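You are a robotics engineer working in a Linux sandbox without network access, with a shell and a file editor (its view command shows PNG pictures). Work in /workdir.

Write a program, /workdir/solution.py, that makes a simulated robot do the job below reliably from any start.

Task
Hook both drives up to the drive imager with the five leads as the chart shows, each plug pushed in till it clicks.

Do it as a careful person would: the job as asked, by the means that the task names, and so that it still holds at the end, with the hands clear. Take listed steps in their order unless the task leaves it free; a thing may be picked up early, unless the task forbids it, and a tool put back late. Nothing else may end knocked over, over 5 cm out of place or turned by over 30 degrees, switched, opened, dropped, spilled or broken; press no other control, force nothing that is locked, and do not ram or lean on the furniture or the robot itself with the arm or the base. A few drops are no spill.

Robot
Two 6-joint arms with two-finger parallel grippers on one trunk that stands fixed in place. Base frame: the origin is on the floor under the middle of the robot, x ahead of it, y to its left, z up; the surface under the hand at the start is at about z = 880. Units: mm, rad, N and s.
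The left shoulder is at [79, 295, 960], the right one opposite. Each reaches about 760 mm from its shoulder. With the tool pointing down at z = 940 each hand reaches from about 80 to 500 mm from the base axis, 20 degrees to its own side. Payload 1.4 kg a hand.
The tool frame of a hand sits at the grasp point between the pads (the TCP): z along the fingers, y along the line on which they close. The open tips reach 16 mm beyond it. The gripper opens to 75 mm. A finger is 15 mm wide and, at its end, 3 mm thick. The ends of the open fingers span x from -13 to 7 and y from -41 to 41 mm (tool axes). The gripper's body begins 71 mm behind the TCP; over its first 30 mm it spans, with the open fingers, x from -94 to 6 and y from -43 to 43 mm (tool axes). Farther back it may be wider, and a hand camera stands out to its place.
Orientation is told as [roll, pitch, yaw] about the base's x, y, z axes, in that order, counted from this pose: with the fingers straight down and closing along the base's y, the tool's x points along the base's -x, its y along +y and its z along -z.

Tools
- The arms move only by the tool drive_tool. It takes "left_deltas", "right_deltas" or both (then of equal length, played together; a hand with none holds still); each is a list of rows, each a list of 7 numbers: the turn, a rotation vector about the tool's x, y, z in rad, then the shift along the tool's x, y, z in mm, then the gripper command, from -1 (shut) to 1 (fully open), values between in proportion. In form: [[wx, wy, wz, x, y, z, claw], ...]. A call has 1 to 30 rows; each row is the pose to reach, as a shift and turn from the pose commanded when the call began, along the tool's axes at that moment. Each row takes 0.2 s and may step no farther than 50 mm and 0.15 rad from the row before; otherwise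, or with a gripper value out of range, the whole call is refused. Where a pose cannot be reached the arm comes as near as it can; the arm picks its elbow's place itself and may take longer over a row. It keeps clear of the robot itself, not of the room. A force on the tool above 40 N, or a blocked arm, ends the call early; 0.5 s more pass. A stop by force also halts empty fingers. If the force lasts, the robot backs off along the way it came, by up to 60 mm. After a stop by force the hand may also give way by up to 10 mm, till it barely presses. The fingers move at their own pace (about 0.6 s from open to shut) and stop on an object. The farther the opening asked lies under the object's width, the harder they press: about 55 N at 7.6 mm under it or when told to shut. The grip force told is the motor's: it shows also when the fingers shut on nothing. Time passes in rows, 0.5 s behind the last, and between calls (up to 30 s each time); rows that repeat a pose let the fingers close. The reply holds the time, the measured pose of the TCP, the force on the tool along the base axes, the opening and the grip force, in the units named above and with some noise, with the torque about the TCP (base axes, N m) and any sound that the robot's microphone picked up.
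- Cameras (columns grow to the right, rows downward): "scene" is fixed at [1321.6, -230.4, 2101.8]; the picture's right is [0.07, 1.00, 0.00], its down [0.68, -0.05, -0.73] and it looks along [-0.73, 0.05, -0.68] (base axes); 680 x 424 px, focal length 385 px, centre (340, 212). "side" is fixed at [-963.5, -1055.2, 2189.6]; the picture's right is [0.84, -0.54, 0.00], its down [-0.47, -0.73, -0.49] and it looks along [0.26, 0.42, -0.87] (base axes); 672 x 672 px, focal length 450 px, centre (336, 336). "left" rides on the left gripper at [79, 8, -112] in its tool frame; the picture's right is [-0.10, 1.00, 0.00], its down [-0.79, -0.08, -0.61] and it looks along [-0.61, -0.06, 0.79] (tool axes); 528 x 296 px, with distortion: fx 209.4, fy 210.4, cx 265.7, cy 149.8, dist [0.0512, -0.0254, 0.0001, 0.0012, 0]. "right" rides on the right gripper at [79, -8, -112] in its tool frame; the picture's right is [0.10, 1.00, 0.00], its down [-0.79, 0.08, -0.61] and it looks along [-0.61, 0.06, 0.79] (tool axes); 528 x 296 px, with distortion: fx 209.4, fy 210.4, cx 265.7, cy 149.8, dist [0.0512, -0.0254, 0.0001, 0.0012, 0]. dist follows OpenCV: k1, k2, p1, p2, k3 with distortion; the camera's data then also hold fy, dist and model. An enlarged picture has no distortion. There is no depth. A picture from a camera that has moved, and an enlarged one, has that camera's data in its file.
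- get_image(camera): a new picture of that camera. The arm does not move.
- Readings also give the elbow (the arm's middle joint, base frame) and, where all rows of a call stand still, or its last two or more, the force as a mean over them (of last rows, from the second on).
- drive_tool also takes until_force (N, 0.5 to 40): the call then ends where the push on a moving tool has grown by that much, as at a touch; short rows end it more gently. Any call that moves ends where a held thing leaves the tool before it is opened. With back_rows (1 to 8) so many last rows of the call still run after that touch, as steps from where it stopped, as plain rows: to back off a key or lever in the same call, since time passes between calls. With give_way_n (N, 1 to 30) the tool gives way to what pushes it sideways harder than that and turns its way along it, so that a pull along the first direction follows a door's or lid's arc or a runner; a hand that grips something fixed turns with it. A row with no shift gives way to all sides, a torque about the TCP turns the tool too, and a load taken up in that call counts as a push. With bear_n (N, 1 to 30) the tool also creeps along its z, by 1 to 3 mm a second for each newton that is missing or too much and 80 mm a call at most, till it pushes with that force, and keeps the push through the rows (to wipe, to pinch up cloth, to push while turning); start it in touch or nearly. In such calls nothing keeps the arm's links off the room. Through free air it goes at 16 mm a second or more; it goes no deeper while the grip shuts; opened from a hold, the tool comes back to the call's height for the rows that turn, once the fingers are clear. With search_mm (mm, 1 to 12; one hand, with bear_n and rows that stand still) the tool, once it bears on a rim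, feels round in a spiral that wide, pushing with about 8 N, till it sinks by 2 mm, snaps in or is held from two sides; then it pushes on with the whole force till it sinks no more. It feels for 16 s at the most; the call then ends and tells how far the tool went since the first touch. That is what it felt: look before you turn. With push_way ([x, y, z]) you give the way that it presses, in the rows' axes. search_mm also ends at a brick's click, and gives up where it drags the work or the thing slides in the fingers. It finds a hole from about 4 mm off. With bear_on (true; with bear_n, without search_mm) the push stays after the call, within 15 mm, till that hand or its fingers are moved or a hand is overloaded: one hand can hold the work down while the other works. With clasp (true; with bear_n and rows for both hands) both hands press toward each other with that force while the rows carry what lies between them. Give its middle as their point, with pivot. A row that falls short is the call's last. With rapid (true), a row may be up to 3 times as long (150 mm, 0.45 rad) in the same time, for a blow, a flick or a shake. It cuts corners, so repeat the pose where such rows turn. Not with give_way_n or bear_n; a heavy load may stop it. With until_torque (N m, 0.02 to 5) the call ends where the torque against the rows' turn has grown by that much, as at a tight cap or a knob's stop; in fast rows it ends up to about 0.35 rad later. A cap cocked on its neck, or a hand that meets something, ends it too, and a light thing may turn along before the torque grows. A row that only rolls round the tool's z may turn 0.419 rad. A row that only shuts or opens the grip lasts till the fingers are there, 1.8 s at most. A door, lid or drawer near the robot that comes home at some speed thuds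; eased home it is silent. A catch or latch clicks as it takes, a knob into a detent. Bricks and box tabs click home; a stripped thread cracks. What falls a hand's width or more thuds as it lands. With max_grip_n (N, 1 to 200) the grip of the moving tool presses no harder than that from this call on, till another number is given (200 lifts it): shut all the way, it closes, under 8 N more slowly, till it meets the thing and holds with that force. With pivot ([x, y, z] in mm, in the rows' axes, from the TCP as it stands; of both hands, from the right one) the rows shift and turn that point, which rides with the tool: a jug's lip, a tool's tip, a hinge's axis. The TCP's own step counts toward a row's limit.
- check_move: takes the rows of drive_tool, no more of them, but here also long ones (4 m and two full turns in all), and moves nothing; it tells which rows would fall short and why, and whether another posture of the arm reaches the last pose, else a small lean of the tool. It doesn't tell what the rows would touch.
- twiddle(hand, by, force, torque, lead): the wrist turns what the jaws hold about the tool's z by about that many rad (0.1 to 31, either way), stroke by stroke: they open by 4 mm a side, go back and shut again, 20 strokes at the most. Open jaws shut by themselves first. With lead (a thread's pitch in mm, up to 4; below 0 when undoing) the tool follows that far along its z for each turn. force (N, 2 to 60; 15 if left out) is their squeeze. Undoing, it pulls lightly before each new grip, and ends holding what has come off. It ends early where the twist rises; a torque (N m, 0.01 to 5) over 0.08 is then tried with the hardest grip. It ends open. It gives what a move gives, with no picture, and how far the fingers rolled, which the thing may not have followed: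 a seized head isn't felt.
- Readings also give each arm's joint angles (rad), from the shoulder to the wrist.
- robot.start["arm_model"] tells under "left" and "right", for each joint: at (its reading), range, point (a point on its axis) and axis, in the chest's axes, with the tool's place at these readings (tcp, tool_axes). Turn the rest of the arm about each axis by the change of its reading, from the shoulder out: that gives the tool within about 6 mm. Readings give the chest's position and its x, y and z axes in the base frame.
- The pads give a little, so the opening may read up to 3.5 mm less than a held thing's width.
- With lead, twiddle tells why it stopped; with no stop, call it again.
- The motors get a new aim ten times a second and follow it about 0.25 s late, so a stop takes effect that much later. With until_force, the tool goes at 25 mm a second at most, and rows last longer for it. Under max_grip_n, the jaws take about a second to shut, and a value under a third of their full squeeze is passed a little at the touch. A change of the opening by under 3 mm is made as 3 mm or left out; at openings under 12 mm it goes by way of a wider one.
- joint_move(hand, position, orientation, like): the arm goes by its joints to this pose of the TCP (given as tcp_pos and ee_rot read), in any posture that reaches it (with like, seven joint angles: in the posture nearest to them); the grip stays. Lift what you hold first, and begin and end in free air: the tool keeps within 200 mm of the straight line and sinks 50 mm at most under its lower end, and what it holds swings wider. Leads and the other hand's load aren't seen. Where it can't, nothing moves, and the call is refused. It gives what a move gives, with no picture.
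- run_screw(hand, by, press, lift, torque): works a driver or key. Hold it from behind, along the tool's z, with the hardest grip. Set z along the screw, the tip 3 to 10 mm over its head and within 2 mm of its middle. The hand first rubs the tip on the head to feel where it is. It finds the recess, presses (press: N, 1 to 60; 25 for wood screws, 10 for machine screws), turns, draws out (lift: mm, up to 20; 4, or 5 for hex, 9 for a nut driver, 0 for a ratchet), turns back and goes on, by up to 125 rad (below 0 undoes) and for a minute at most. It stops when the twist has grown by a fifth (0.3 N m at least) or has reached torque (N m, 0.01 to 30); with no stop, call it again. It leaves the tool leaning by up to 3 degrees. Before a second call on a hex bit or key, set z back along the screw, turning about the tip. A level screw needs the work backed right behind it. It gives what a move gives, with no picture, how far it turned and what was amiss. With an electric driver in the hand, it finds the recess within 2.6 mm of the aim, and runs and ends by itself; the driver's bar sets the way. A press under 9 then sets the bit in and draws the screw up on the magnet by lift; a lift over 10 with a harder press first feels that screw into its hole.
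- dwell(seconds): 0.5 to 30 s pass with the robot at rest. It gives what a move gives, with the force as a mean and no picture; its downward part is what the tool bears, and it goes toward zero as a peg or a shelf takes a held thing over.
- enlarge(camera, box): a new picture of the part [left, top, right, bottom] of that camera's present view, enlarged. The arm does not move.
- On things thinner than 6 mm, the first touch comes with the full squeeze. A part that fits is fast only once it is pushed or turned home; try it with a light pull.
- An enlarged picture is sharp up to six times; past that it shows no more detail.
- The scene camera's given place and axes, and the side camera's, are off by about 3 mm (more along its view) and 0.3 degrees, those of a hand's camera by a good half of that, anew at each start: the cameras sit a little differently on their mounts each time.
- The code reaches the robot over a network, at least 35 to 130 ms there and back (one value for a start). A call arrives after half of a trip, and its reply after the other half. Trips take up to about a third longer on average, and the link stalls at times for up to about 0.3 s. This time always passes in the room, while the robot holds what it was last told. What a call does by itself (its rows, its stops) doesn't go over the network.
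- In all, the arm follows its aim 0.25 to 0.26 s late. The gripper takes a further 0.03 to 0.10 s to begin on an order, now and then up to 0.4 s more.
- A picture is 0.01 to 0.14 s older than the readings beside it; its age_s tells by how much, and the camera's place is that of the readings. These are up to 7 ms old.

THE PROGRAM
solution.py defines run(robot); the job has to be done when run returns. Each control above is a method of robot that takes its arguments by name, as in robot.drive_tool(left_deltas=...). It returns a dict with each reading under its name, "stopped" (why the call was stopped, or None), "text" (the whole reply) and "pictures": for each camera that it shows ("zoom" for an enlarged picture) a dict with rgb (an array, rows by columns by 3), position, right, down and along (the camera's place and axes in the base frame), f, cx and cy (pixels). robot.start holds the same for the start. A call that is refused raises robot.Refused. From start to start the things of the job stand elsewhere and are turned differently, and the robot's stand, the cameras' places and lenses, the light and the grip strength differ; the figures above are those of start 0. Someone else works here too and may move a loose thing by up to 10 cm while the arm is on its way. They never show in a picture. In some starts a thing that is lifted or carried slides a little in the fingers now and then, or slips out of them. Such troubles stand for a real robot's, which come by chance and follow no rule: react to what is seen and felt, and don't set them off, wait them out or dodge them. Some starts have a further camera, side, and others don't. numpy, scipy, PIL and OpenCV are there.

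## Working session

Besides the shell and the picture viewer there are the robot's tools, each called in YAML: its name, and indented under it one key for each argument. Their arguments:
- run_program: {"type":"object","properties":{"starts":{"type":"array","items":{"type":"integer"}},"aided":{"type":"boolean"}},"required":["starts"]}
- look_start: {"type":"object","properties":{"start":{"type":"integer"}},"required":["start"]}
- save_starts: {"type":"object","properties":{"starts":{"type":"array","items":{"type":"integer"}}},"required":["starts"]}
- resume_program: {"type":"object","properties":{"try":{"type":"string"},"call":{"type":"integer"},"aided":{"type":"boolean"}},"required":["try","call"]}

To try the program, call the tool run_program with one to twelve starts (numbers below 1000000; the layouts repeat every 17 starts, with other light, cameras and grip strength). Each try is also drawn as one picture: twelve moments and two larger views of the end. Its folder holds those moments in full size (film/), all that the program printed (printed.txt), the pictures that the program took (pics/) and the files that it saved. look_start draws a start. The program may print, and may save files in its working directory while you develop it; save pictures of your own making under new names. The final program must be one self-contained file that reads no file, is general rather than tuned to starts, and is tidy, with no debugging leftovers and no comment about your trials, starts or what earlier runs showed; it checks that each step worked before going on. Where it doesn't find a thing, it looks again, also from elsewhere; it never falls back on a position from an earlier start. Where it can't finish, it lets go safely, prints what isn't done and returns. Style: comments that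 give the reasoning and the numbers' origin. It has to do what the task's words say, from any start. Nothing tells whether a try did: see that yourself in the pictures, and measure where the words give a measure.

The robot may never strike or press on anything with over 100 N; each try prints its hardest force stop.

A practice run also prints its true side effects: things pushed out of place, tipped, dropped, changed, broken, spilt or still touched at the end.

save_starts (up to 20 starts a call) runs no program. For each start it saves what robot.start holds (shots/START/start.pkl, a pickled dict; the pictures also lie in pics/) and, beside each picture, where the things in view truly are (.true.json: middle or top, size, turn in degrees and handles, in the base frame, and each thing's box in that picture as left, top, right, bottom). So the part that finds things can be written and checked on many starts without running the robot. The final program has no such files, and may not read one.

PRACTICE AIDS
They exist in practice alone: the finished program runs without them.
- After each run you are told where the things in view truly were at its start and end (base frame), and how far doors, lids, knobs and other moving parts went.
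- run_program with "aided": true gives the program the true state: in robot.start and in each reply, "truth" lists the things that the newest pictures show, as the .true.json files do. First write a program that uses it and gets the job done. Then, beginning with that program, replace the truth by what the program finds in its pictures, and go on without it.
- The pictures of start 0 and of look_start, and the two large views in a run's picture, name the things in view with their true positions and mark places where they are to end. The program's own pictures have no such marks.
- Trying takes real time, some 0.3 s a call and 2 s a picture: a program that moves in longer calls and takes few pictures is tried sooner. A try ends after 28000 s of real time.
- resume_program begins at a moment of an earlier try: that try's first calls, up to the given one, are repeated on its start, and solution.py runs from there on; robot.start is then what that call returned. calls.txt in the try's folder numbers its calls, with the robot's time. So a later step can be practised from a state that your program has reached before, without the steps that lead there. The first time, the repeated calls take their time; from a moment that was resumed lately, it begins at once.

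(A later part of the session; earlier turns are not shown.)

```bash
cd /workdir && cat src/e_job.py
```

```text
# ---------------------------------------------------------------- the job

# The chart's five leads, each with its left socket first. A cord that is in stands out as an arch,
# under which no loose plug may slide. So the leads overlap in turn from the middle outward, and
# each one waits on the outer side of those before it.
CHART = [("green", "source serial", "imager source serial"),
         ("red", "source data", "imager source data"),
         ("yellow", "source power", "imager source power"),
         ("yellow", "imager target power", "target power"),
         ("blue", "imager target data", "target data")]
SPAN = 175.0          # a plug that lies farther to the side of its fellow is drawn along by the stiff cord
MOST_SPAN = 390.0     # and that far at most, so that it is drawn a cord's length and no more
TIME_LIMIT = 3600.0   # s: six minutes a plug, after which trying on would only do harm
CARRY_COST = 150.0    # what one more carry counts as in choosing where to lay a lead


class Link:
    """A line of the chart."""

    def __init__(self, colour, *names):
        self.colour, self.kind, self.names = colour, KIND[colour], names
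        self.sockets = [SOCKETS[name] for name in names]
        self.state = dict.fromkeys(self.sockets, "empty")          # or "part way", or "home"
        self.clicked = set()                                       # sockets whose plug was heard to click
        self.middle = np.mean(self.sockets)
        self.zone = self.sockets[1] - 25, self.sockets[0] + 25     # what its cord takes up once it is in
        self.sites = []                                            # where its lead has been laid down
        self.carries = 0                                           # how often that has been tried
        self.misses = 0                                            # tries in a row that got no plug in
        self.rolls = (1, -1)                                       # the ways to roll a plug flat, the next first

    @property
    def open(self):
        return [y for y in self.sockets if self.state[y] == "empty"]

    @property
    def anchor(self):
        """The socket that has its plug, while the other is open."""
        return next(y for y in self.sockets if y not in self.open)

    def overlap(self, low, high):
        return max(0, min(high, self.zone[1]) - max(low, self.zone[0]))

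    def leaves_clear(self, socket, y, others):
        """Whether a plug that lies at y stays clear of these links' cords when its fellow goes into this socket."""
        ends, half = socket + np.clip(y - socket, -SPAN, SPAN), WIDTH[self.kind] / 2
        return not any(other.overlap(ends - half, ends + half) for other in others)


class Job:
    """Chooses, from a fresh plan of the bench each time, the next step toward the chart's hook-up."""

    def __init__(self, robot):
        self.arms = [Arm(robot, "left"), Arm(robot, "right")]
        self.links = [Link(*line) for line in CHART]
        self.plan, self.loose = None, []
        self.avoid = []                 # places where a grip on a cord, or putting a plug down, has been tried

    def seated(self, but=None):
        """The corners of the plugs that are in their sockets."""
        return [plug_solid(seat_of(y), link.kind, 1.5)
                for link in self.links for y in link.sockets if y not in link.open and y != but]

    def arm_for(self, y):
        return self.arms[0 if y > 0 else 1]

    def use(self, arm):
        """Park every arm but this one."""
        for other in self.arms:
            if other is not arm:
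                other.park()
        return arm

    def look_at(self, *patches):
        """Add these patches to the plan, and find in it the leads that are still wanted."""
        for x, y in patches:
            self.use(self.arm_for(y)).look_over(self.plan, x, y)
        colours = {link.colour for link in self.links if link.open}
        self.loose = [lead for colour in sorted(colours) for lead in self.plan.loose(colour)]
        show(self)  #dbg

    def lead_for(self, link):
        """The loose lead that serves this link: of its colour, and nearer to it than to the other such link."""
        def distance(lead, to):
            if len(to.open) == 1:
                return lead.gap_to((BOOT_X, to.anchor)) + 200 * len(lead.plugs) - 400
            return np.hypot(lead.middle[0], lead.middle[1] - to.middle)

        rivals = [other for other in self.links if other.colour == link.colour and other.open]
        leads = [lead for lead in self.loose if lead.colour == link.colour]
        if len(leads) < len(rivals):
            leads = [lead for lead in leads if min(rivals, key=lambda to: distance(lead, to)) is link]
        return min(leads, key=lambda lead: distance(lead, link), default=None)

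    def survey(self, link):
        """Look till the link's lead is found: in front of the devices, then beside and behind them."""
        side = np.sign(link.middle)
        self.plan = Plan(self.seated())
        for count, patches in enumerate([
                [(-130, -200 * side), (-130, 200 * side)], [(130, 350 * side)], [(-60, 400 * side), (-130, 30 * side)],
                [(130, -350 * side)], [(-60, -400 * side), (170, 250 * side), (170, -250 * side)]]):
            self.look_at(*patches)
            lead = self.lead_for(link)
            if lead and (count >= 2 or len(lead.plugs) == 2 and len(lead.cords[0]) * STRIDE > 200):
                return lead
        return None

    def survey_loose_end(self, link):
        """Look for a lead's second plug; if none shows, go by the cord that leaves its first."""
        self.plan = Plan(self.seated())
        for patches in ([(-130, link.middle)], [(-130, link.anchor - 170), (-130, link.anchor + 170)]):
            self.look_at(*patches)
            lead = self.lead_for(link)
            if lead and np.hypot(*lead.middle - (BOOT_X, link.anchor)) < CORD_LENGTH + 30:
                return lead
        self.plan = Plan(self.seated())
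        self.look_at((-130, link.anchor))
        return self.plan.trailing(link.colour, seat_of(link.anchor))

    def uppermost(self, lead):
        """The loose lead that lies on this one, or on that in turn; this one if none does."""
        for _ in range(2):
            lead = next((other for other in self.loose if other is not lead and self.plan.lies_on(other, lead)), lead)
        return lead

    def link_for(self, lead, serving):
        """The link that a loose lead is meant for, while this one is being served."""
        if lead is self.lead_for(serving):
            return serving
        links = [link for link in self.links if link.colour == lead.colour and link.open]
        return min(links, key=lambda link: (link is serving, abs(link.middle - lead.middle[1])))

    def sites(self, lead, serving, waiting):
        """The places along the bench's front for this lead, the best first: each with how bad it is,
        and the loose leads that lie there. waiting holds the leads that wait for this one to be
        moved, each with the place that it is meant for."""
        link = self.link_for(lead, serving)
        before = [other for other in self.links if other is not link and (
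            other is serving or len(other.open) < 2 or self.links.index(other) < self.links.index(link))]
        # A lead that has been laid twice and is still in the way is hardly worth laying again.
        moves = {other: max(0, len(self.link_for(other, serving).sites) - 1) for other in self.loose}
        sites = []
        for y in np.arange(UPSTAND_Y + 110, 430, 6):
            spans = [way * (y - socket) + LAID_HALF for socket, way in zip(link.sockets, (-1, 1))
                     if way * (y - socket) > 0 and link.leaves_clear(socket, y + way * LAID_HALF, before)]
            span = min(spans, default=np.inf)
            cost = 0.1 * abs(y - link.middle) + (0.3 * max(0, span - SPAN) if span < MOST_SPAN - 15 else 2 * CARRY_COST)
            cost += 8 * sum(other.overlap(y - LAID_HALF - 20, y + LAID_HALF + 20) for other in before)
            cost += 8 * sum(max(0, 2 * LAID_HALF + 50 - abs(y - place)) for _, place in waiting)
            cost += 40 * sum(abs(y - place) < 10 for place in link.sites)
            strands = [(x, y + side * LAID_HALF) for x in range(-230, -20, 15) for side in (-1, -0.3, 0.3, 1)]
            gaps = {other: other.gap_to(strands).min() for other in self.loose if other is not lead}
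            there = [other for other, gap in gaps.items() if gap < 18]
            cost += sum(min(0.4 * max(0, 36 - gap) ** 2, CARRY_COST) for gap in gaps.values())
            cost += 40 * sum(moves[other] for other in there)
            if not any(other in there for other, _ in waiting):
                sites.append((cost, y, there))
        return sorted(sites, key=lambda site: site[0])

    def move_lead(self, lead, serving, waiting=()):
        """Carry a lead toward its sockets, or out of the way of the link that is being served; if its
        best place is taken, carry the lead that lies there instead. False if nothing can be carried."""
        sites, options = self.sites(lead, serving, waiting), []
        for grip in [grip for arm in self.arms for grip in cord_grips(arm, lead, self.plan, self.avoid)]:
            chosen = []
            for cost, y, there in sites:
                if len(chosen) < 4 and all(abs(y - other) > 50 for other in chosen):
                    path = grip.lay_path(y)
                    if all(grip.arm.slack(T) > -0.02 and lean_of(T) < 0.75 for T in path):
                        chosen.append(y)
                        options.append((cost + grip.cost + 40 * lean_of(path[1]), grip, y, there))
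        barred = set()
        for cost, grip, y, there in sorted(options, key=lambda option: option[0]):
            if grip in barred or barred.intersection(there):
                continue
            if there:
                log(" site", y, "for", lead.colour, "taken by", there[0].colour, round(cost))  #dbg
                if self.move_lead(there[0], serving, (*waiting, (lead, y))):
                    return True
                barred.add(there[0])
            elif not self.use(grip.arm).free_of_itself(shift(z=130) @ grip.tool, grip.tool):
                barred.add(grip)
            elif grip.arm.free_of_itself(*grip.lay_path(y)):
                log("CARRY", lead.colour, lead.middle, "by", grip.arm.side, "at", grip.point, "longer", grip.longer, "lean", round(lean_of(grip.tool), 2), "to", y, "cost", round(grip.cost), round(cost))  #dbg
                link = self.link_for(lead, serving)
                link.carries += 1
                if carry(lead, grip, y, self.plan):
                    link.sites.append(y)
                else:
                    log("  CARRY FAILED")  #dbg
                    self.avoid.append(grip.point)
                return True
        log("NO CARRY", lead.colour, lead.middle, len(options))  #dbg
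        return False

    def shift_loose_end(self, link, lead):
        """Move a lead's loose end by its cord: low along the bench if it may lie under a cord, its own
        included, else through the air to the open side. False if the cord can't be taken."""
        home, heights = link.anchor, self.plan.heights()
        covered = lead.plugs and not self.has_room(link, lead.plugs[0], self.plan.clearance(lead))
        options = []
        for grip in [grip for arm in self.arms for grip in cord_grips(arm, lead, self.plan, self.avoid, along=60)]:
            path = grip.draw_path()
            if np.linalg.norm(path[0][:2, 3] - grip.tool[:2, 3]) > 20:
                options.append((grip.cost + (-400 if covered or lead.crossed else 400), grip, path))
            for bend in () if covered else (2.2, -2.2, 1.8, -1.8):
                clear = link.leaves_clear(home, home + SPAN * np.sign(bend), self.arches(link))
                cost = 200 * (not clear) + 40 * abs(bend + grip.way) + 100 * (2.2 - abs(bend))
                path = grip.swing_path(home, bend)
                if abs(bend + grip.way + grip.arm.turn_between(grip.tool, path[-1])) < np.pi:
                    options.append((grip.cost + cost, grip, path))
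        for _, grip, path in sorted(options, key=lambda option: option[0]):
            if (all(grip.arm.slack(T) > -0.02 and keeps_clear(heights, T, 30) for T in path)
                    and self.use(grip.arm).free_of_itself(shift(z=130) @ grip.tool, grip.tool, *path)):
                log("DRAW" if len(path) == 1 else "SWING", lead.colour, grip.arm.side, grip.point, grip.along, pstr(path[-1]))  #dbg
                draw(lead, grip, path, self.plan)
                self.avoid.append(grip.point)
                return True
        log("NO DRAW", len(options))  #dbg
        return False

    def way_in(self, link, plug, y, heights):
        """An arm and a tilt with which this plug can go straight into the socket at y, if any. Only
        in the bench's front half may the robot's own body be in the way."""
        arms = sorted(self.arms, key=lambda arm: arm is not self.arm_for(y + plug[1, 3]))
        for arm, tilt in () if on_its_side(plug) else itertools.product(arms, TILTS):
            tool = plug_grip(plug, tilt)
            if (can_take(arm, tool, WIDTH[link.kind], heights) and arm.slack(plug_grip(seat_of(y), tilt)) > 0.05
                    and (plug[0, 3] > -125 or self.use(arm).free_of_itself(shift(z=100) @ tool, tool))):
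                return arm, tilt
        return None

    def arches(self, link):
        """The other links that have a plug in."""
        return [other for other in self.links if other is not link and len(other.open) < 2]

    def has_room(self, link, plug, clearance):
        """Whether no other cord runs over this plug or where the fingers go."""
        half = WIDTH[link.kind] / 2
        return read_plan(clearance, apply(plug, block((-18, -8, 2), (-half - 3, 0, half + 3), (0,)))).min() > 4

    def first_plug(self, link, lead):
        """Which plug of a loose lead can go straight into which socket, if any, and by which arm and tilt."""
        heights = self.plan.heights()
        plugs = sorted(lead.plugs, key=lambda plug: -plug[1, 3])
        if len(plugs) < 2 or not all(abs(roll_of(plug)) < 0.5 and abs(heading(plug)) < 0.9 for plug in plugs):
            return None
        clearance, options = self.plan.clearance(lead), []
        for first, other, y, way in ((*plugs, link.open[0], -1), (*plugs[::-1], link.open[1], 1)):
            # The plug that stays must end neither under the first one nor among other cords.
            span = way * (other[1, 3] - y)
            if (32 < span < MOST_SPAN and other[0, 3] < -30 and self.has_room(link, first, clearance)
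                    and link.leaves_clear(y, other[1, 3], self.arches(link))):
                way_in = self.way_in(link, first, y, heights)
                if way_in:
                    cost = span + 100 * (way_in[0] is not self.arm_for(link.middle))
                    options.append((cost + CARRY_COST * len(self.in_the_way(link, lead, y)), first, y, *way_in))
        return min(options, key=lambda option: option[0])[1:] if options else None

    def any_plug(self, link, lead):
        """For a lead that has one plug in, or can't be laid anew: any plug that can go into an open socket,
        with that socket, the arm and the tilt. Two loose plugs keep their sides, or the cord would cross."""
        plugs = sorted(lead.plugs, key=lambda plug: -plug[1, 3])
        pairs = zip(plugs, link.open) if len(plugs) == len(link.open) else itertools.product(plugs, link.open)
        for plug, y in sorted(pairs, key=lambda pair: abs(pair[0][1, 3] - pair[1])):
            way_in = self.way_in(link, plug, y, self.plan.heights())
            if way_in:
                return plug, y, *way_in
        return None

    def in_the_way(self, link, lead, y):
        """The other loose leads that lie before this link's sockets, or between its lead and the one at y."""
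        ys = [*link.zone, y, *(plug[1, 3] for plug in lead.plugs)]
        return [other for other in self.loose if other is not lead and other.lies_in((-170, 0), (min(ys), max(ys)))]

    def move_plug(self, link, lead, places):
        """Put a lead's one loose plug down at the first of these places that is free and in reach."""
        plug, heights, clearance = lead.plugs[0], self.plan.heights(), self.plan.clearance(lead)
        width, bent = across(plug, link.kind), [*ways_along(lead.cords[0]), wrap(heading(plug) + np.pi)][0]
        grips = [(arm, tilt, reverse) for reverse in (False, True) for tilt in (0.3, 0.55, 0.0) for arm in self.arms
                 if can_take(arm, plug_grip(plug, tilt, reverse), width, heights)]
        for place in places:
            room = read_plan(clearance, apply(place, [(-20, 0, 0), (0, 0, 0), (20, 0, 0)])).min()
            if room < WIDTH[link.kind] / 2 + 14 or place[1, 3] < UPSTAND_Y + 90:
                continue
            for (arm, *grip), roll in itertools.product(grips, link.rolls if on_its_side(plug) else (0,)):
                # A plug on its side is rolled by 55 degrees, past where it topples, and let go 14 mm up.
                rolled = shift(z=14 * abs(roll)) @ place @ pose(turn("x", 0.96 * roll))
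                tool = rolled @ inv(place) @ plug_grip(place, *grip)
                # Turned the wrong way round, the plug would leave a full twist in the cord and spring away.
                wound = bent + arm.turn_between(plug_grip(plug, *grip), tool) - wrap(heading(place) + np.pi)
                if not can_take(arm, tool, width, heights) or abs(wound) > max(np.pi, 2 * abs(bent) - np.pi):
                    continue
                if not self.use(arm).free_of_itself(shift(z=100) @ plug_grip(plug, *grip), plug_grip(plug, *grip)):
                    grips = [other for other in grips if other != (arm, *grip)]
                elif arm.free_of_itself(shift(z=70) @ tool, tool):
                    log("PLACE", link.colour, pstr(plug), "to", pstr(place), arm.side, grip, roll)  #dbg
                    link.misses += 1
                    link.rolls = (-roll, roll) if roll else link.rolls      # a twisted cord allows only one way
                    if take_plug(arm, link.colour, plug, self.plan, *grip) is not None:
                        set_down(arm, width, tool)
                        self.avoid.append(place[:2, 3])
                    return True
            if not grips:
                break
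        log("NO PLACE", pstr(plug), len(grips))  #dbg
        return False

    def place_plug(self, link, lead):
        """Put a lead's second plug where, and as, it can be taken for its socket."""
        plug, heights, home, places = lead.plugs[0], self.plan.heights(), link.anchor, []
        choices = range(-190, -55, 20), range(60, 200, 18), (0.1, 0.5, 0.9, 1.3), (1, -1)
        for x, aside, yaw, side in itertools.product(*choices):
            place = lying(x, home + side * aside, side * yaw, link.kind)
            clear = x < -165 or link.leaves_clear(home, place[1, 3], self.arches(link))
            if clear and np.hypot(x - BOOT_X, aside) < SPAN + 35:
                # It stays best where its cord would leave it: 105 mm out, a span aside, turned outward.
                strain = 0.5 * abs(x + 105) + abs(aside - SPAN) + 60 * abs(yaw - 0.9)
                tried = sum(np.linalg.norm(place[:2, 3] - spot) < 25 for spot in self.avoid)
                places.append((strain + 0.3 * np.linalg.norm((place - plug)[:2, 3]) + 60 * tried, place))
        places.sort(key=lambda place: place[0])
        usable = (place for _, place in places if self.way_in(link, place, link.open[0], heights))
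        return self.move_plug(link, lead, usable)

    def plug_in(self, link, plug, y, arm, tilt):
        """Take this plug and push it into the socket at y; if it doesn't go in, put it back."""
        log("PLUG", link.colour, pstr(plug), "to", y, arm.side, "tilt", tilt)  #dbg
        link.misses += 1
        held = take_plug(self.use(arm), link.colour, plug, self.plan, tilt)
        if held is None:
            return
        taken, insertion = arm.tool(), Insertion(arm, link.colour, held, y, self.seated())
        if insertion.run():
            log("  PUSH OK")  #dbg
            link.state[y], link.misses = "home", 0
            link.clicked.add(y)
            let_go(arm, WIDTH[link.kind])
        elif insertion.stuck:
            log("  PUSH FAILED True")  #dbg
            # Let go, it straightens itself in the socket.
            link.state[y] = "part way"
            let_go(arm, WIDTH[link.kind])
            self.make_sure(link, y)
        else:
            log("  PUSH FAILED False")  #dbg
            set_down(arm, WIDTH[link.kind], taken)

    def stands_out(self, link, y):
        """How far the plug in this socket stands out of its seat: inf if none is there, None if the
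        socket can't be made out. Unless it is plainly home, it is seen from a second place, and
        from a third if those two disagree."""
        seen, hidden = [], self.seated() + [plug_solid(seat_of(y), link.kind, 3)]
        for back in (75, 115, 50, 95):
            view = view_of_sockets(self.use(self.arm_for(y)), y, hidden, back)
            if view:
                seen.append(in_socket(view, link.colour, y))
                if seen[0] < HOME / 2 or len(seen) == 2 and np.isclose(*seen, atol=1) or len(seen) == 3:
                    break
        return np.median([out for out in seen if out < np.inf] or seen) if seen else None

    def make_sure(self, link, y):
        """See whether the plug is home in this socket, and push it on if it may be only part way in."""
        for pushes in range(3):
            out = self.stands_out(link, y)
            if out is None:
                return
            limit = HOME_IF_CLICKED if pushes and y in link.clicked else HOME
            link.state[y] = "home" if out < limit else "part way" if out < np.inf else "empty"
            if out > HOME_IF_CLICKED:
                link.clicked.discard(y)
            if link.state[y] != "part way" or pushes == 2:
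                return
            log("AGAIN", link.colour, y, out)  #dbg
            # One that has clicked won't click again, and a stop by force would back the hand off, plug and all.
            forces = PUSHES[:2] if y in link.clicked else PUSHES
            if push_again(self.arm_for(y), link.colour, y, out, self.seated(but=y), forces):
                link.clicked.add(y)

    def first_end(self, link, stubborn):
        """One step toward getting a lead's first plug in. False if there is nothing to try."""
        lead = self.survey(link)
        if lead is None:
            return False
        step = self.first_plug(link, lead)
        # With one plug in, a lead can't fall off the bench: so one that carries badly goes in as it lies.
        if not step and lead.middle[0] < -30 and (lead.hangs or link.carries >= 4):
            step = self.any_plug(link, lead)
        in_the_way = self.in_the_way(link, lead, step[1]) if step else []
        on_top = self.uppermost(lead)
        for other in [on_top] * (on_top is not lead) + [lead] * (stubborn or not step) + in_the_way:
            if self.move_lead(self.uppermost(other), link):
                return True
        step = step or self.any_plug(link, lead)
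        if step:
            self.plug_in(link, *step)
        return bool(step)

    def second_end(self, link, stubborn):
        """One step toward getting a lead's second plug in. False if there is nothing to try."""
        lead = self.survey_loose_end(link)
        if lead is None:
            return False
        if not lead.plugs:
            return self.shift_loose_end(link, lead)
        covered = not self.has_room(link, lead.plugs[0], self.plan.clearance(lead))
        if (stubborn or covered) and self.shift_loose_end(link, lead):
            return True
        step = self.any_plug(link, lead)
        if step:
            self.plug_in(link, *step)
            return True
        return self.place_plug(link, lead) or self.shift_loose_end(link, lead)

    def attempt(self, step, *arguments):
        """A step that breaks off on an error puts down what it holds and counts as one to try again."""
        try:
            return step(*arguments)
        except Exception as error:
            log("ERROR", traceback.format_exc())  #dbg
            print(f"Had to break off {step.__name__}: {error!r}")
            for arm in self.arms:
                if arm.opening == 0:
                    here = arm.tool()
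                    set_down(arm, WIDTH["power"], pose(here[:3, :3], (-90, here[1, 3], 20)))
            return True

    def orient(self):
        for arm in self.arms:
            if not arm.oriented:
                self.use(arm).find_devices()

    def connect(self, link):
        """Work on a link till both its plugs are in. Every step begins with a fresh look, so what has
        slipped or been moved is simply found again. A plug that fails twice is laid down anew."""
        for _ in range(16):
            if not link.open or max(arm.reply["clock"] for arm in self.arms) > TIME_LIMIT:
                return
            stubborn, link.misses = link.misses >= 2, link.misses if link.misses < 2 else 0
            if not self.attempt(self.first_end if len(link.open) == 2 else self.second_end, link, stubborn):
                return

    def undone(self):
        return [(link, name, link.state[y]) for link in self.links for name, y in zip(link.names, link.sockets)
                if link.state[y] != "home"]

    def do(self):
        """Connect all links and then see that every plug is still home; go over it up to twice more."""
        for _ in range(3):
            self.attempt(self.orient)
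            if all(arm.oriented for arm in self.arms):
                for link in self.links:
                    log("=====", link.names)  #dbg
                    self.connect(link)
                for y, link in sorted((y, link) for link in self.links for y in link.sockets):
                    self.attempt(self.make_sure, link, y)
            if not self.undone():
                return


def run(robot):
    """Do the job and end with both hands open and parked."""
    robot = Rec(robot)  #dbg
    job = Job(robot)
    job.use(None)
    job.do()
    job.use(None)
    log("RESULT", job.undone())  #dbg
    for link, name, state in job.undone():
        how = "not" if state == "empty" else "only part way"
        print(f"Not done: the {link.colour} lead is {how} in the {name} socket.")
    if not job.undone():
        print("All ten plugs are home.")
```

```bash
cd /workdir && cat src/c_arm.py && cat x6.py x7.py && cat lg3.sh
```

```text
# ---------------------------------------------------------------- one arm

# The finger's pad in the tool's x and z, from its outline in the hand camera's picture.
PAD = np.array([(7, 15), (-5, 15), (-15, 2), (-25, -15), (-36, -35), (-94, -62), (10, -62)], float)
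# The hand cameras' nominal lens; it only picks the part to enlarge, whose picture has its own data.
LENS = {"f": 209.4, "centre": np.array([265.7, 149.8]), "size": np.array([528, 296])}
BENCH_Z = 740.0      # a desk's height: a first guess, which the pictures then correct
# How unsure an arm's errors (see Arm.errors) are at first: its readings are out by 2 to 6 degrees.
FIRST_SPREAD = np.array([0.04, 0.02, 0.02, 0.05, 0.05, 0.05, 20, 20, 10, 1.5, 1.5, 1.5])
DRIFT = np.r_[np.full(3, 0.001), np.full(3, 0.002), np.full(3, 0.3), np.zeros(3)]   # from look to look
PLAY = np.r_[np.full(3, 0.005), np.full(3, 1.0)]   # what sag and backlash add to the camera's pose


def hand_points(opening):
    """Points on the fingers, the gripper's body and the camera (tool frame)."""
    pad = np.vstack([np.linspace(a, b, 6) for a, b in zip(PAD, np.roll(PAD, -1, axis=0))])
    fingers = [(x, side * y, z) for x, z in pad for side in (1, -1)
               for y in (opening / 2, opening / 2 + 3 + 0.36 * (15 - z))]
    body = block(np.linspace(-94, 10, 5), np.linspace(-55, 55, 5), (-71, -130, -200))
    return np.vstack([fingers, body, block((65, 95), (-24, 24), (-127, -97))])


def keeps_clear(heights, tool, opening):
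    """Whether the hand, in this pose, stays above all that stands on the bench."""
    points = apply(tool, hand_points(opening))
    return np.all(points[:, 2] > read_plan(heights, points) - 5)


class Arm:
    """Moves one hand in the bench frame and learns, from pictures of the devices, how its
    readings differ from where it truly is."""

    def __init__(self, robot, side):
        self.robot, self.side, self.sign = robot, side, 1 if side == "left" else -1
        self.reply = robot.start
        self.told, self.in_step = self.read(), True     # the last command, and whether it is known exactly
        self.opening = self.reply[side + "_width"]
        self.mount = inv(self.read()) @ camera_pose(robot.start["pictures"][side])
        # Errors of the six joint readings (rad), the bench origin in the base frame and the
        # camera's error on its mount (mm), with their covariance.
        self.errors = np.zeros(12)
        self.spread = np.diag(FIRST_SPREAD**2)
        self.play = np.eye(4)            # what these left unexplained at the last look (tool frame)
        self.mat, self.oriented = None, False   # the mat's hue in its camera, and whether it has found the devices
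        self.aim = np.array([0.0, 0.7])  # how far beside a socket to aim: the joints' friction lands a plug low

    def get(self, name):
        return np.array(self.reply[f"{self.side}_{name}"])

    def read(self):
        return pose(turn("xyz", self.get("ee_rot")) @ DOWN, self.get("tcp_pos"))

    def true_from(self, read):
        return shift(*-self.errors[6:9]) @ forward(self.sign, inverse(self.sign, read)[0] + self.errors[:6]) @ self.play

    def joints_for(self, tool):
        q, stretch = inverse(self.sign, shift(*self.errors[6:9]) @ tool @ inv(self.play))
        return q - self.errors[:6], stretch

    def read_for(self, tool):
        return forward(self.sign, self.joints_for(tool)[0])

    def tool(self):
        return self.true_from(self.read())

    def camera_on_tool(self):
        return shift(*self.errors[9:]) @ self.mount

    def slack(self, tool):
        """How far inside the arm's reach a pose lies (rad; 250 mm of stretch count as one)."""
        q, stretch = self.joints_for(tool)
        return min((q - JOINT_LOW).min(), (JOINT_HIGH - q).min(), (MOST_STRETCH - stretch) / 250)

    def turn_between(self, start, goal):
        """About how far the hand turns round the vertical from one pose to another. The wrist can't go
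        all the way round, so that may be the longer way."""
        change = self.joints_for(goal)[0] - self.joints_for(start)[0]
        return self.sign * (change[5] - change[0])

    def eased(self, tool):
        """The pose with its fingers leant outward as far as the wrist's range and the reach ask."""
        x, y, _ = tool[:3, 3] + self.errors[6:9] - arm_root(self.sign)
        axis = np.array([y, -x, 0]) / np.hypot(x, y)
        for _ in range(12):
            q, stretch = self.joints_for(tool)
            excess = max((q[3] - JOINT_HIGH[3]) / 2, (stretch - MOST_STRETCH) / 300)
            if excess <= 0:
                break
            tool = pose(Rotation.from_rotvec(axis * min(excess + 0.002, 0.1)).as_matrix() @ tool[:3, :3], tool[:3, 3])
        return tool

    def rows_between(self, start, goal, speed):
        """Readings along a straight line, the wrist's joints turning evenly, within a row's limits."""
        q0, q1 = self.joints_for(start)[0], self.joints_for(goal)[0]
        count = 1
        while True:
            rows = [self.read_for(self.eased(pose(self.true_from(forward(self.sign, q0 + (q1 - q0) * share))[:3, :3],
                                                  (start + (goal - start) * share)[:3, 3])))
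                    for share in np.linspace(0, 1, count + 1)[1:-1]] + [self.read_for(goal)]
            steps = np.array([untwist(inv(a) @ b) for a, b in zip([self.read_for(start)] + rows, rows)])
            # A row may go 0.15 rad and 50 mm; a seventh of that is kept to spare.
            pace = (np.linalg.norm(steps.reshape(-1, 2, 3), axis=2) / (0.13, 42)).max()
            if pace <= speed or count > 200:
                return rows
            count = int(np.ceil(count * pace / speed))

    def move(self, *goals, opening=None, hold=1, speed=1.0, smooth=False, **options):
        """Pass through these poses and hold the last for some rows. False if the arm didn't get there."""
        goals = [self.true_from(self.told), *map(self.eased, goals)]
        if any(self.slack(goal) < -0.08 for goal in goals[1:]):
            log("OUT OF REACH", [round(self.slack(goal), 2) for goal in goals], pstr(goals[-1]))  #dbg
            return False
        path = [row for start, goal in zip(goals, goals[1:]) for row in self.rows_between(start, goal, speed)]
        if smooth:    # a mean over 4 rows, one swing of a hanging lead, doesn't set it swinging
            joints = np.array([inverse(self.sign, T)[0] for T in [self.told] * 3 + path + path[-1:] * 3])
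            path = [forward(self.sign, joints[k:k + 4].mean(0)) for k in range(len(joints) - 3)]
        self.opening = self.opening if opening is None else opening
        return self.drive(path + [self.read_for(goals[-1])] * hold, **options)

    def drive(self, reads, **options):
        """Send a row for each of these readings. False if the robot stopped or refused."""
        for first in range(0, len(reads), 30):
            part = reads[first:first + 30]
            try:
                self.reply = self.robot.drive_tool(**self.rows(part), **options)
            except self.robot.Refused:
                log("REFUSED", sys.exc_info()[1])  #dbg
                return False
            self.told = part[-1]
            if self.reply["stopped"]:
                log("STOP", self.reply["stopped"])  #dbg
                self.told, self.in_step = self.read(), False
                return False
        return True

    def rows(self, reads):
        claw = float(self.opening / 37.5 - 1)
        return {self.side + "_deltas": [[*map(float, untwist(inv(self.told) @ T)), claw] for T in reads]}

    def free_of_itself(self, *tools):
        """Whether the robot's own body lets the hand pass through these poses."""
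        try:
            reply = self.robot.check_move(**self.rows([self.read_for(self.eased(T)) for T in tools]))
        except self.robot.Refused:
            return False
        if "would fall short" in reply["text"]: log("   check:", reply["text"][:150])  #dbg
        return "would fall short" not in reply["text"]

    def lag(self):
        return np.linalg.norm((self.told - self.read())[:3, 3])

    def catch_up(self):
        """Rows count from the last command. That isn't known after a stop, nor after a row that fell
        short, of which only a lag beyond the 6 mm that friction leaves in free air tells. A move by
        the joints to where the hand is makes it known again."""
        if self.lag() > 6 or not self.in_step:
            log("RESYNC", (self.told - self.read())[:3, 3], self.in_step)  #dbg
            self.told = self.read()
            try:
                self.reply = self.robot.joint_move(hand=self.side, position=self.get("tcp_pos").tolist(),
                                                   orientation=self.get("ee_rot").tolist(),
                                                   like=self.get("joint angles").tolist())
                self.in_step = not self.reply["stopped"]
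                if self.lag() > 2 or not self.in_step: log("RESYNC MOVED", self.lag(), self.reply["stopped"])  #dbg
            except self.robot.Refused:
                log("RESYNC REFUSED", sys.exc_info()[1])  #dbg
                self.in_step = False

    def travel(self, *goals, **options):
        """Move into free air. False if the hand was stopped or ends far from its goal."""
        arrived = self.move(*goals, **options) and self.lag() < 16
        if self.lag() >= 16: log("FELL SHORT", (self.told - self.read())[:3, 3])  #dbg
        self.catch_up()
        return arrived

    def touch_down(self, tool, beyond=0.0):
        """Go down to a pose, or this far beyond it, unless the fingers touch before: in free air the
        force reads under 4 N, seldom 5. Friction leaves the hand up to 10 mm behind its command, the
        more the farther out it is. Tells how far above the pose it ends."""
        lag = (self.true_from(self.told) - self.tool())[:3, 3]
        aim = shift(*lag[:2], np.clip(lag[2], -3, 0) + 1) @ tool
        step = np.linalg.norm((self.told[:3, 3] - arm_root(self.sign))[:2]) / 120
        moving = self.move(*(shift(z=z) @ aim for z in (16, 11, 8, 6, 4, 2, 0)), speed=0.3)
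        for _ in range(5):
            short = self.tool()[2, 3] - tool[2, 3]
            log("    short", round(short, 1), (self.tool() - tool)[:2, 3], "F", self.get("wrist_force"))  #dbg
            if not moving or short < 1 - beyond or self.get("wrist_force")[2] > (6.5 if short > 2 else 4.5):
                break
            aim = shift(z=-step) @ aim
            moving = self.move(aim, speed=0.05)
        return self.tool()[2, 3] - tool[2, 3]

    def folded(self, outward, reach=190, height=180):
        """Drawn in and raised: the whole hand is then more than 370 mm above the bench."""
        bearing = self.sign * outward
        place = arm_root(self.sign) + [reach * np.cos(bearing), reach * np.sin(bearing), height]
        return self.true_from(tool_pose(place, bearing, 0.6))

    def park(self):
        """Fold the arm first and only then swing it, so that it passes over what stands by. From close
        by the trunk, which bars that way, it first has to reach out."""
        if np.linalg.norm((self.true_from(self.told) - self.folded(0.4))[:3, 3]) > 20:
            x, y, _ = self.told[:3, 3] - arm_root(self.sign)
            outward = max(0.0, self.sign * np.arctan2(y, x))
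            if not self.travel(self.folded(outward), self.folded(0.4), opening=75, hold=0):
                self.travel(self.folded(0, 360, 40), self.folded(0), self.folded(0.4), hold=0)

    def hidden_by_hand(self, view):
        """A mask of what the fingers and the gripper's body cover in this hand's picture."""
        inner = self.get("width") / 2 - 1.5
        fingers = [[(x + dx, side * y, z + 2) for x, z in PAD for dx in (2, -2)
                    for y in (inner, inner + 6.5 + 0.36 * (15 - z))] for side in (1, -1)]
        tool = view.camera @ inv(self.camera_on_tool())
        return view.covered_by(apply(tool, solid) for solid in fingers + [block((-96, 8), (-60, 60), (-75, -62))])

    def look(self, at=None, width=None):
        """A picture of the whole view, or of a patch this wide (mm) round a point."""
        box = np.r_[0, 0, LENS["size"]]
        if at is not None:
            point = apply(inv(self.tool() @ self.camera_on_tool()), at)
            half = LENS["size"] / 2 * np.clip(width * LENS["f"] / point[2] / LENS["size"][0], 1 / 6, 1)
            middle = np.clip(LENS["centre"] + LENS["f"] * point[:2] / point[2], half, LENS["size"] - half)
            box = np.r_[middle - half, middle + half]
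        picture = self.robot.enlarge(camera=self.side, box=[int(round(b)) for b in box])["pictures"]["zoom"]
        read = camera_pose(picture) @ inv(self.mount)
        view = View(picture, self.true_from(read) @ self.camera_on_tool(), self.mat)
        view.read = read
        return view

    def pin(self, views, camera, spread, hidden):
        """Fit pictures from one pose, the widest first, to the devices, from this guess of the camera's
        pose and its covariance. Gives the share of edges found in the best one, and both anew."""
        best = 0.0
        for view in views:
            guess, view.camera = view.camera, camera
            mask = np.maximum(self.hidden_by_hand(view), view.covered_by(hidden))
            fit = fit_devices(view, spread, mask, least=10 if best else 25)
            view.camera = guess
            log("  cal fit", fit and round(fit[2], 2), fit and untwist(inv(camera) @ fit[0]) * [57, 57, 57, 1, 1, 1])  #dbg
            if fit and fit[2] > 0.5:
                camera, spread, best = fit[0], np.linalg.inv(np.linalg.inv(spread) + fit[1]), max(best, fit[2])
        return best, camera, spread

    def calibrate(self, views, hidden=()):
        """Learn the arm's errors from these pictures by a Kalman filter's step. Tells whether the
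        devices were recognised. If they fit poorly, what was learnt in other postures is doubted."""
        def camera(errors):
            tool = shift(*-errors[6:9]) @ forward(self.sign, joints + errors[:6])
            return tool @ shift(*errors[9:]) @ self.mount

        joints = inverse(self.sign, views[0].read)[0]
        expected = camera(self.errors)
        J = np.array([untwist(inv(expected) @ camera(self.errors + d)) / 1e-4 for d in np.eye(12) * 1e-4]).T
        best = (0.0,)
        for doubt in (DRIFT, FIRST_SPREAD / 2):
            if best[0] < 0.7:
                prior = self.spread + np.diag(doubt**2)
                before = J @ prior @ J.T + np.diag(PLAY**2)
                fit = self.pin(views, expected, before, hidden)
                best = (*fit, before, prior) if fit[0] > best[0] + 0.1 else best
        if not best[0]:
            log("calibrate failed")  #dbg
            return False
        _, found, after, before, prior = best
        gain = prior @ J.T @ np.linalg.inv(before)
        self.errors = self.errors + gain @ untwist(inv(expected) @ found)
        self.spread = prior - gain @ (before - after) @ gain.T
        self.play = self.camera_on_tool() @ inv(camera(self.errors)) @ found @ inv(self.camera_on_tool())
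        for view in views:
            view.camera = found
        return True

    def find_devices(self):
        """Look for the devices from above, from further places if need be."""
        for x, y, yaw in ((450, 170, 0.0), (450, 40, -0.3), (360, 170, 0.0), (480, 280, 0.0), (380, 20, -0.3)):
            self.errors, self.play, self.mat = np.r_[np.zeros(8), BENCH_Z, np.zeros(3)], np.eye(4), None
            self.spread = np.diag(FIRST_SPREAD**2)
            self.move(tool_pose((x, self.sign * y, 230), self.sign * yaw, 0.0))
            view = self.look()
            x, y, yaw, score = labels_in(view)
            log("labels", self.side, x, y, yaw, score)  #dbg
            # A turn of the devices on the bench is the same as an error of the arm's first joint.
            root = arm_root(self.sign) * [1, 1, 0]
            self.errors[0], self.mat = self.sign * yaw, view.mat
            self.errors[6:9] = root + turn("z", -yaw) @ ([x, y, BENCH_Z] - root)
            view = self.look((20, 0, 40), 560)
            if score > 0.25 and self.calibrate([view]):
                # What lies just before the devices is the mat for certain.
                uv = view.project(block(np.arange(-100, -10, 3), np.arange(-250, 250, 3), (0,)))
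                self.mat = commonest_hue(sample(view.soft, uv[view.inside(uv)]))
                # A single view tells turns from shifts only poorly: stay open to the next ones.
                self.spread += np.diag(FIRST_SPREAD**2) / 16
                self.oriented = True
                return True
        return False

    def look_over(self, plan, x, y):
        """Add a patch of 560 x 300 mm round this point to the plan. It is seen in the upper half of
        the picture, which the fingers don't hide; 260 mm is as high as they can point straight down."""
        for back in np.arange(x - 70, -210, -10):
            tool = self.eased(tool_pose((back, max(y, UPSTAND_Y + 110), 260), 0, 0))
            camera = tool @ self.camera_on_tool()
            ray = camera[:3, :3] @ (0, -LENS["centre"][1] / LENS["f"], 1)
            if camera[0, 3] - ray[0] * camera[2, 3] / ray[2] < x - 130:
                break
        self.travel(tool, opening=75)
        self.calibrate([self.look()], plan.seated)
        for opening in (75, 14):     # what the fingers hide at one opening shows at the other
            if opening != self.opening:
                self.move(opening=opening, hold=2)
            view = self.look((x, y, 0), 560)
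            plan.add(view, self.hidden_by_hand(view))

def begin(robot, states):
    robot = Rec(robot)
    robot.start = dict(robot.start)
    first = {s: robot.get_image(camera=s) for s in ("left", "right")}
    robot.start["pictures"] = {s: first[s]["pictures"][s] for s in first}
    job = Job(robot)
    for arm in job.arms:
        arm.in_step = False
        arm.travel(arm.tool())
        arm.park()
    job.orient()
    for link in job.links:
        for y in link.sockets:
            if y in states: link.state[y] = "home"; link.clicked.add(y)
    return robot, job
ALL = [249, 210, 177, 90, 43, 3, -45, -92, -185, -229]
def truth(robot, tag):
    r = robot.get_image(camera="scene")
    print(tag, sorted([(round(t['centre'][1],1), t['centre'][0]) for t in r['truth'] if 'plug' in t['name'] and 'module' not in t['name']]) if 'truth' in r else '')
def run(robot):
    robot, job = begin(robot, [249, 210, 177, 90, 43, 3])
    job.make_sure(job.links[3], -185)
    for k in (3, 4): job.connect(job.links[k])
    job.use(None)
    log("RESULT", [l.state for l in job.links])
# events only; 'seen' lines only for the named colour
sh lg2.sh $1 400 | grep -v 'in socket.*\[-\?0\.[0-9]* ' | awk -v c="${2:-none}" '/ seen /{n=split($0,a,"|"); s=$1; for(i=1;i<=n;i++) if(index(a[i],c)) {sub(/^[0-9]+ seen/,"",a[i]); s=s a[i]}; if(c!="none") print s; next} /PUSH OK/{next} {print}' | sed -E 's/ lean [0-9.]+//; s/stopped in row [0-9]+ //; s/\(the readings.*//; s/\.[0-9]+//g' | cut -c1-${3:-130}
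```

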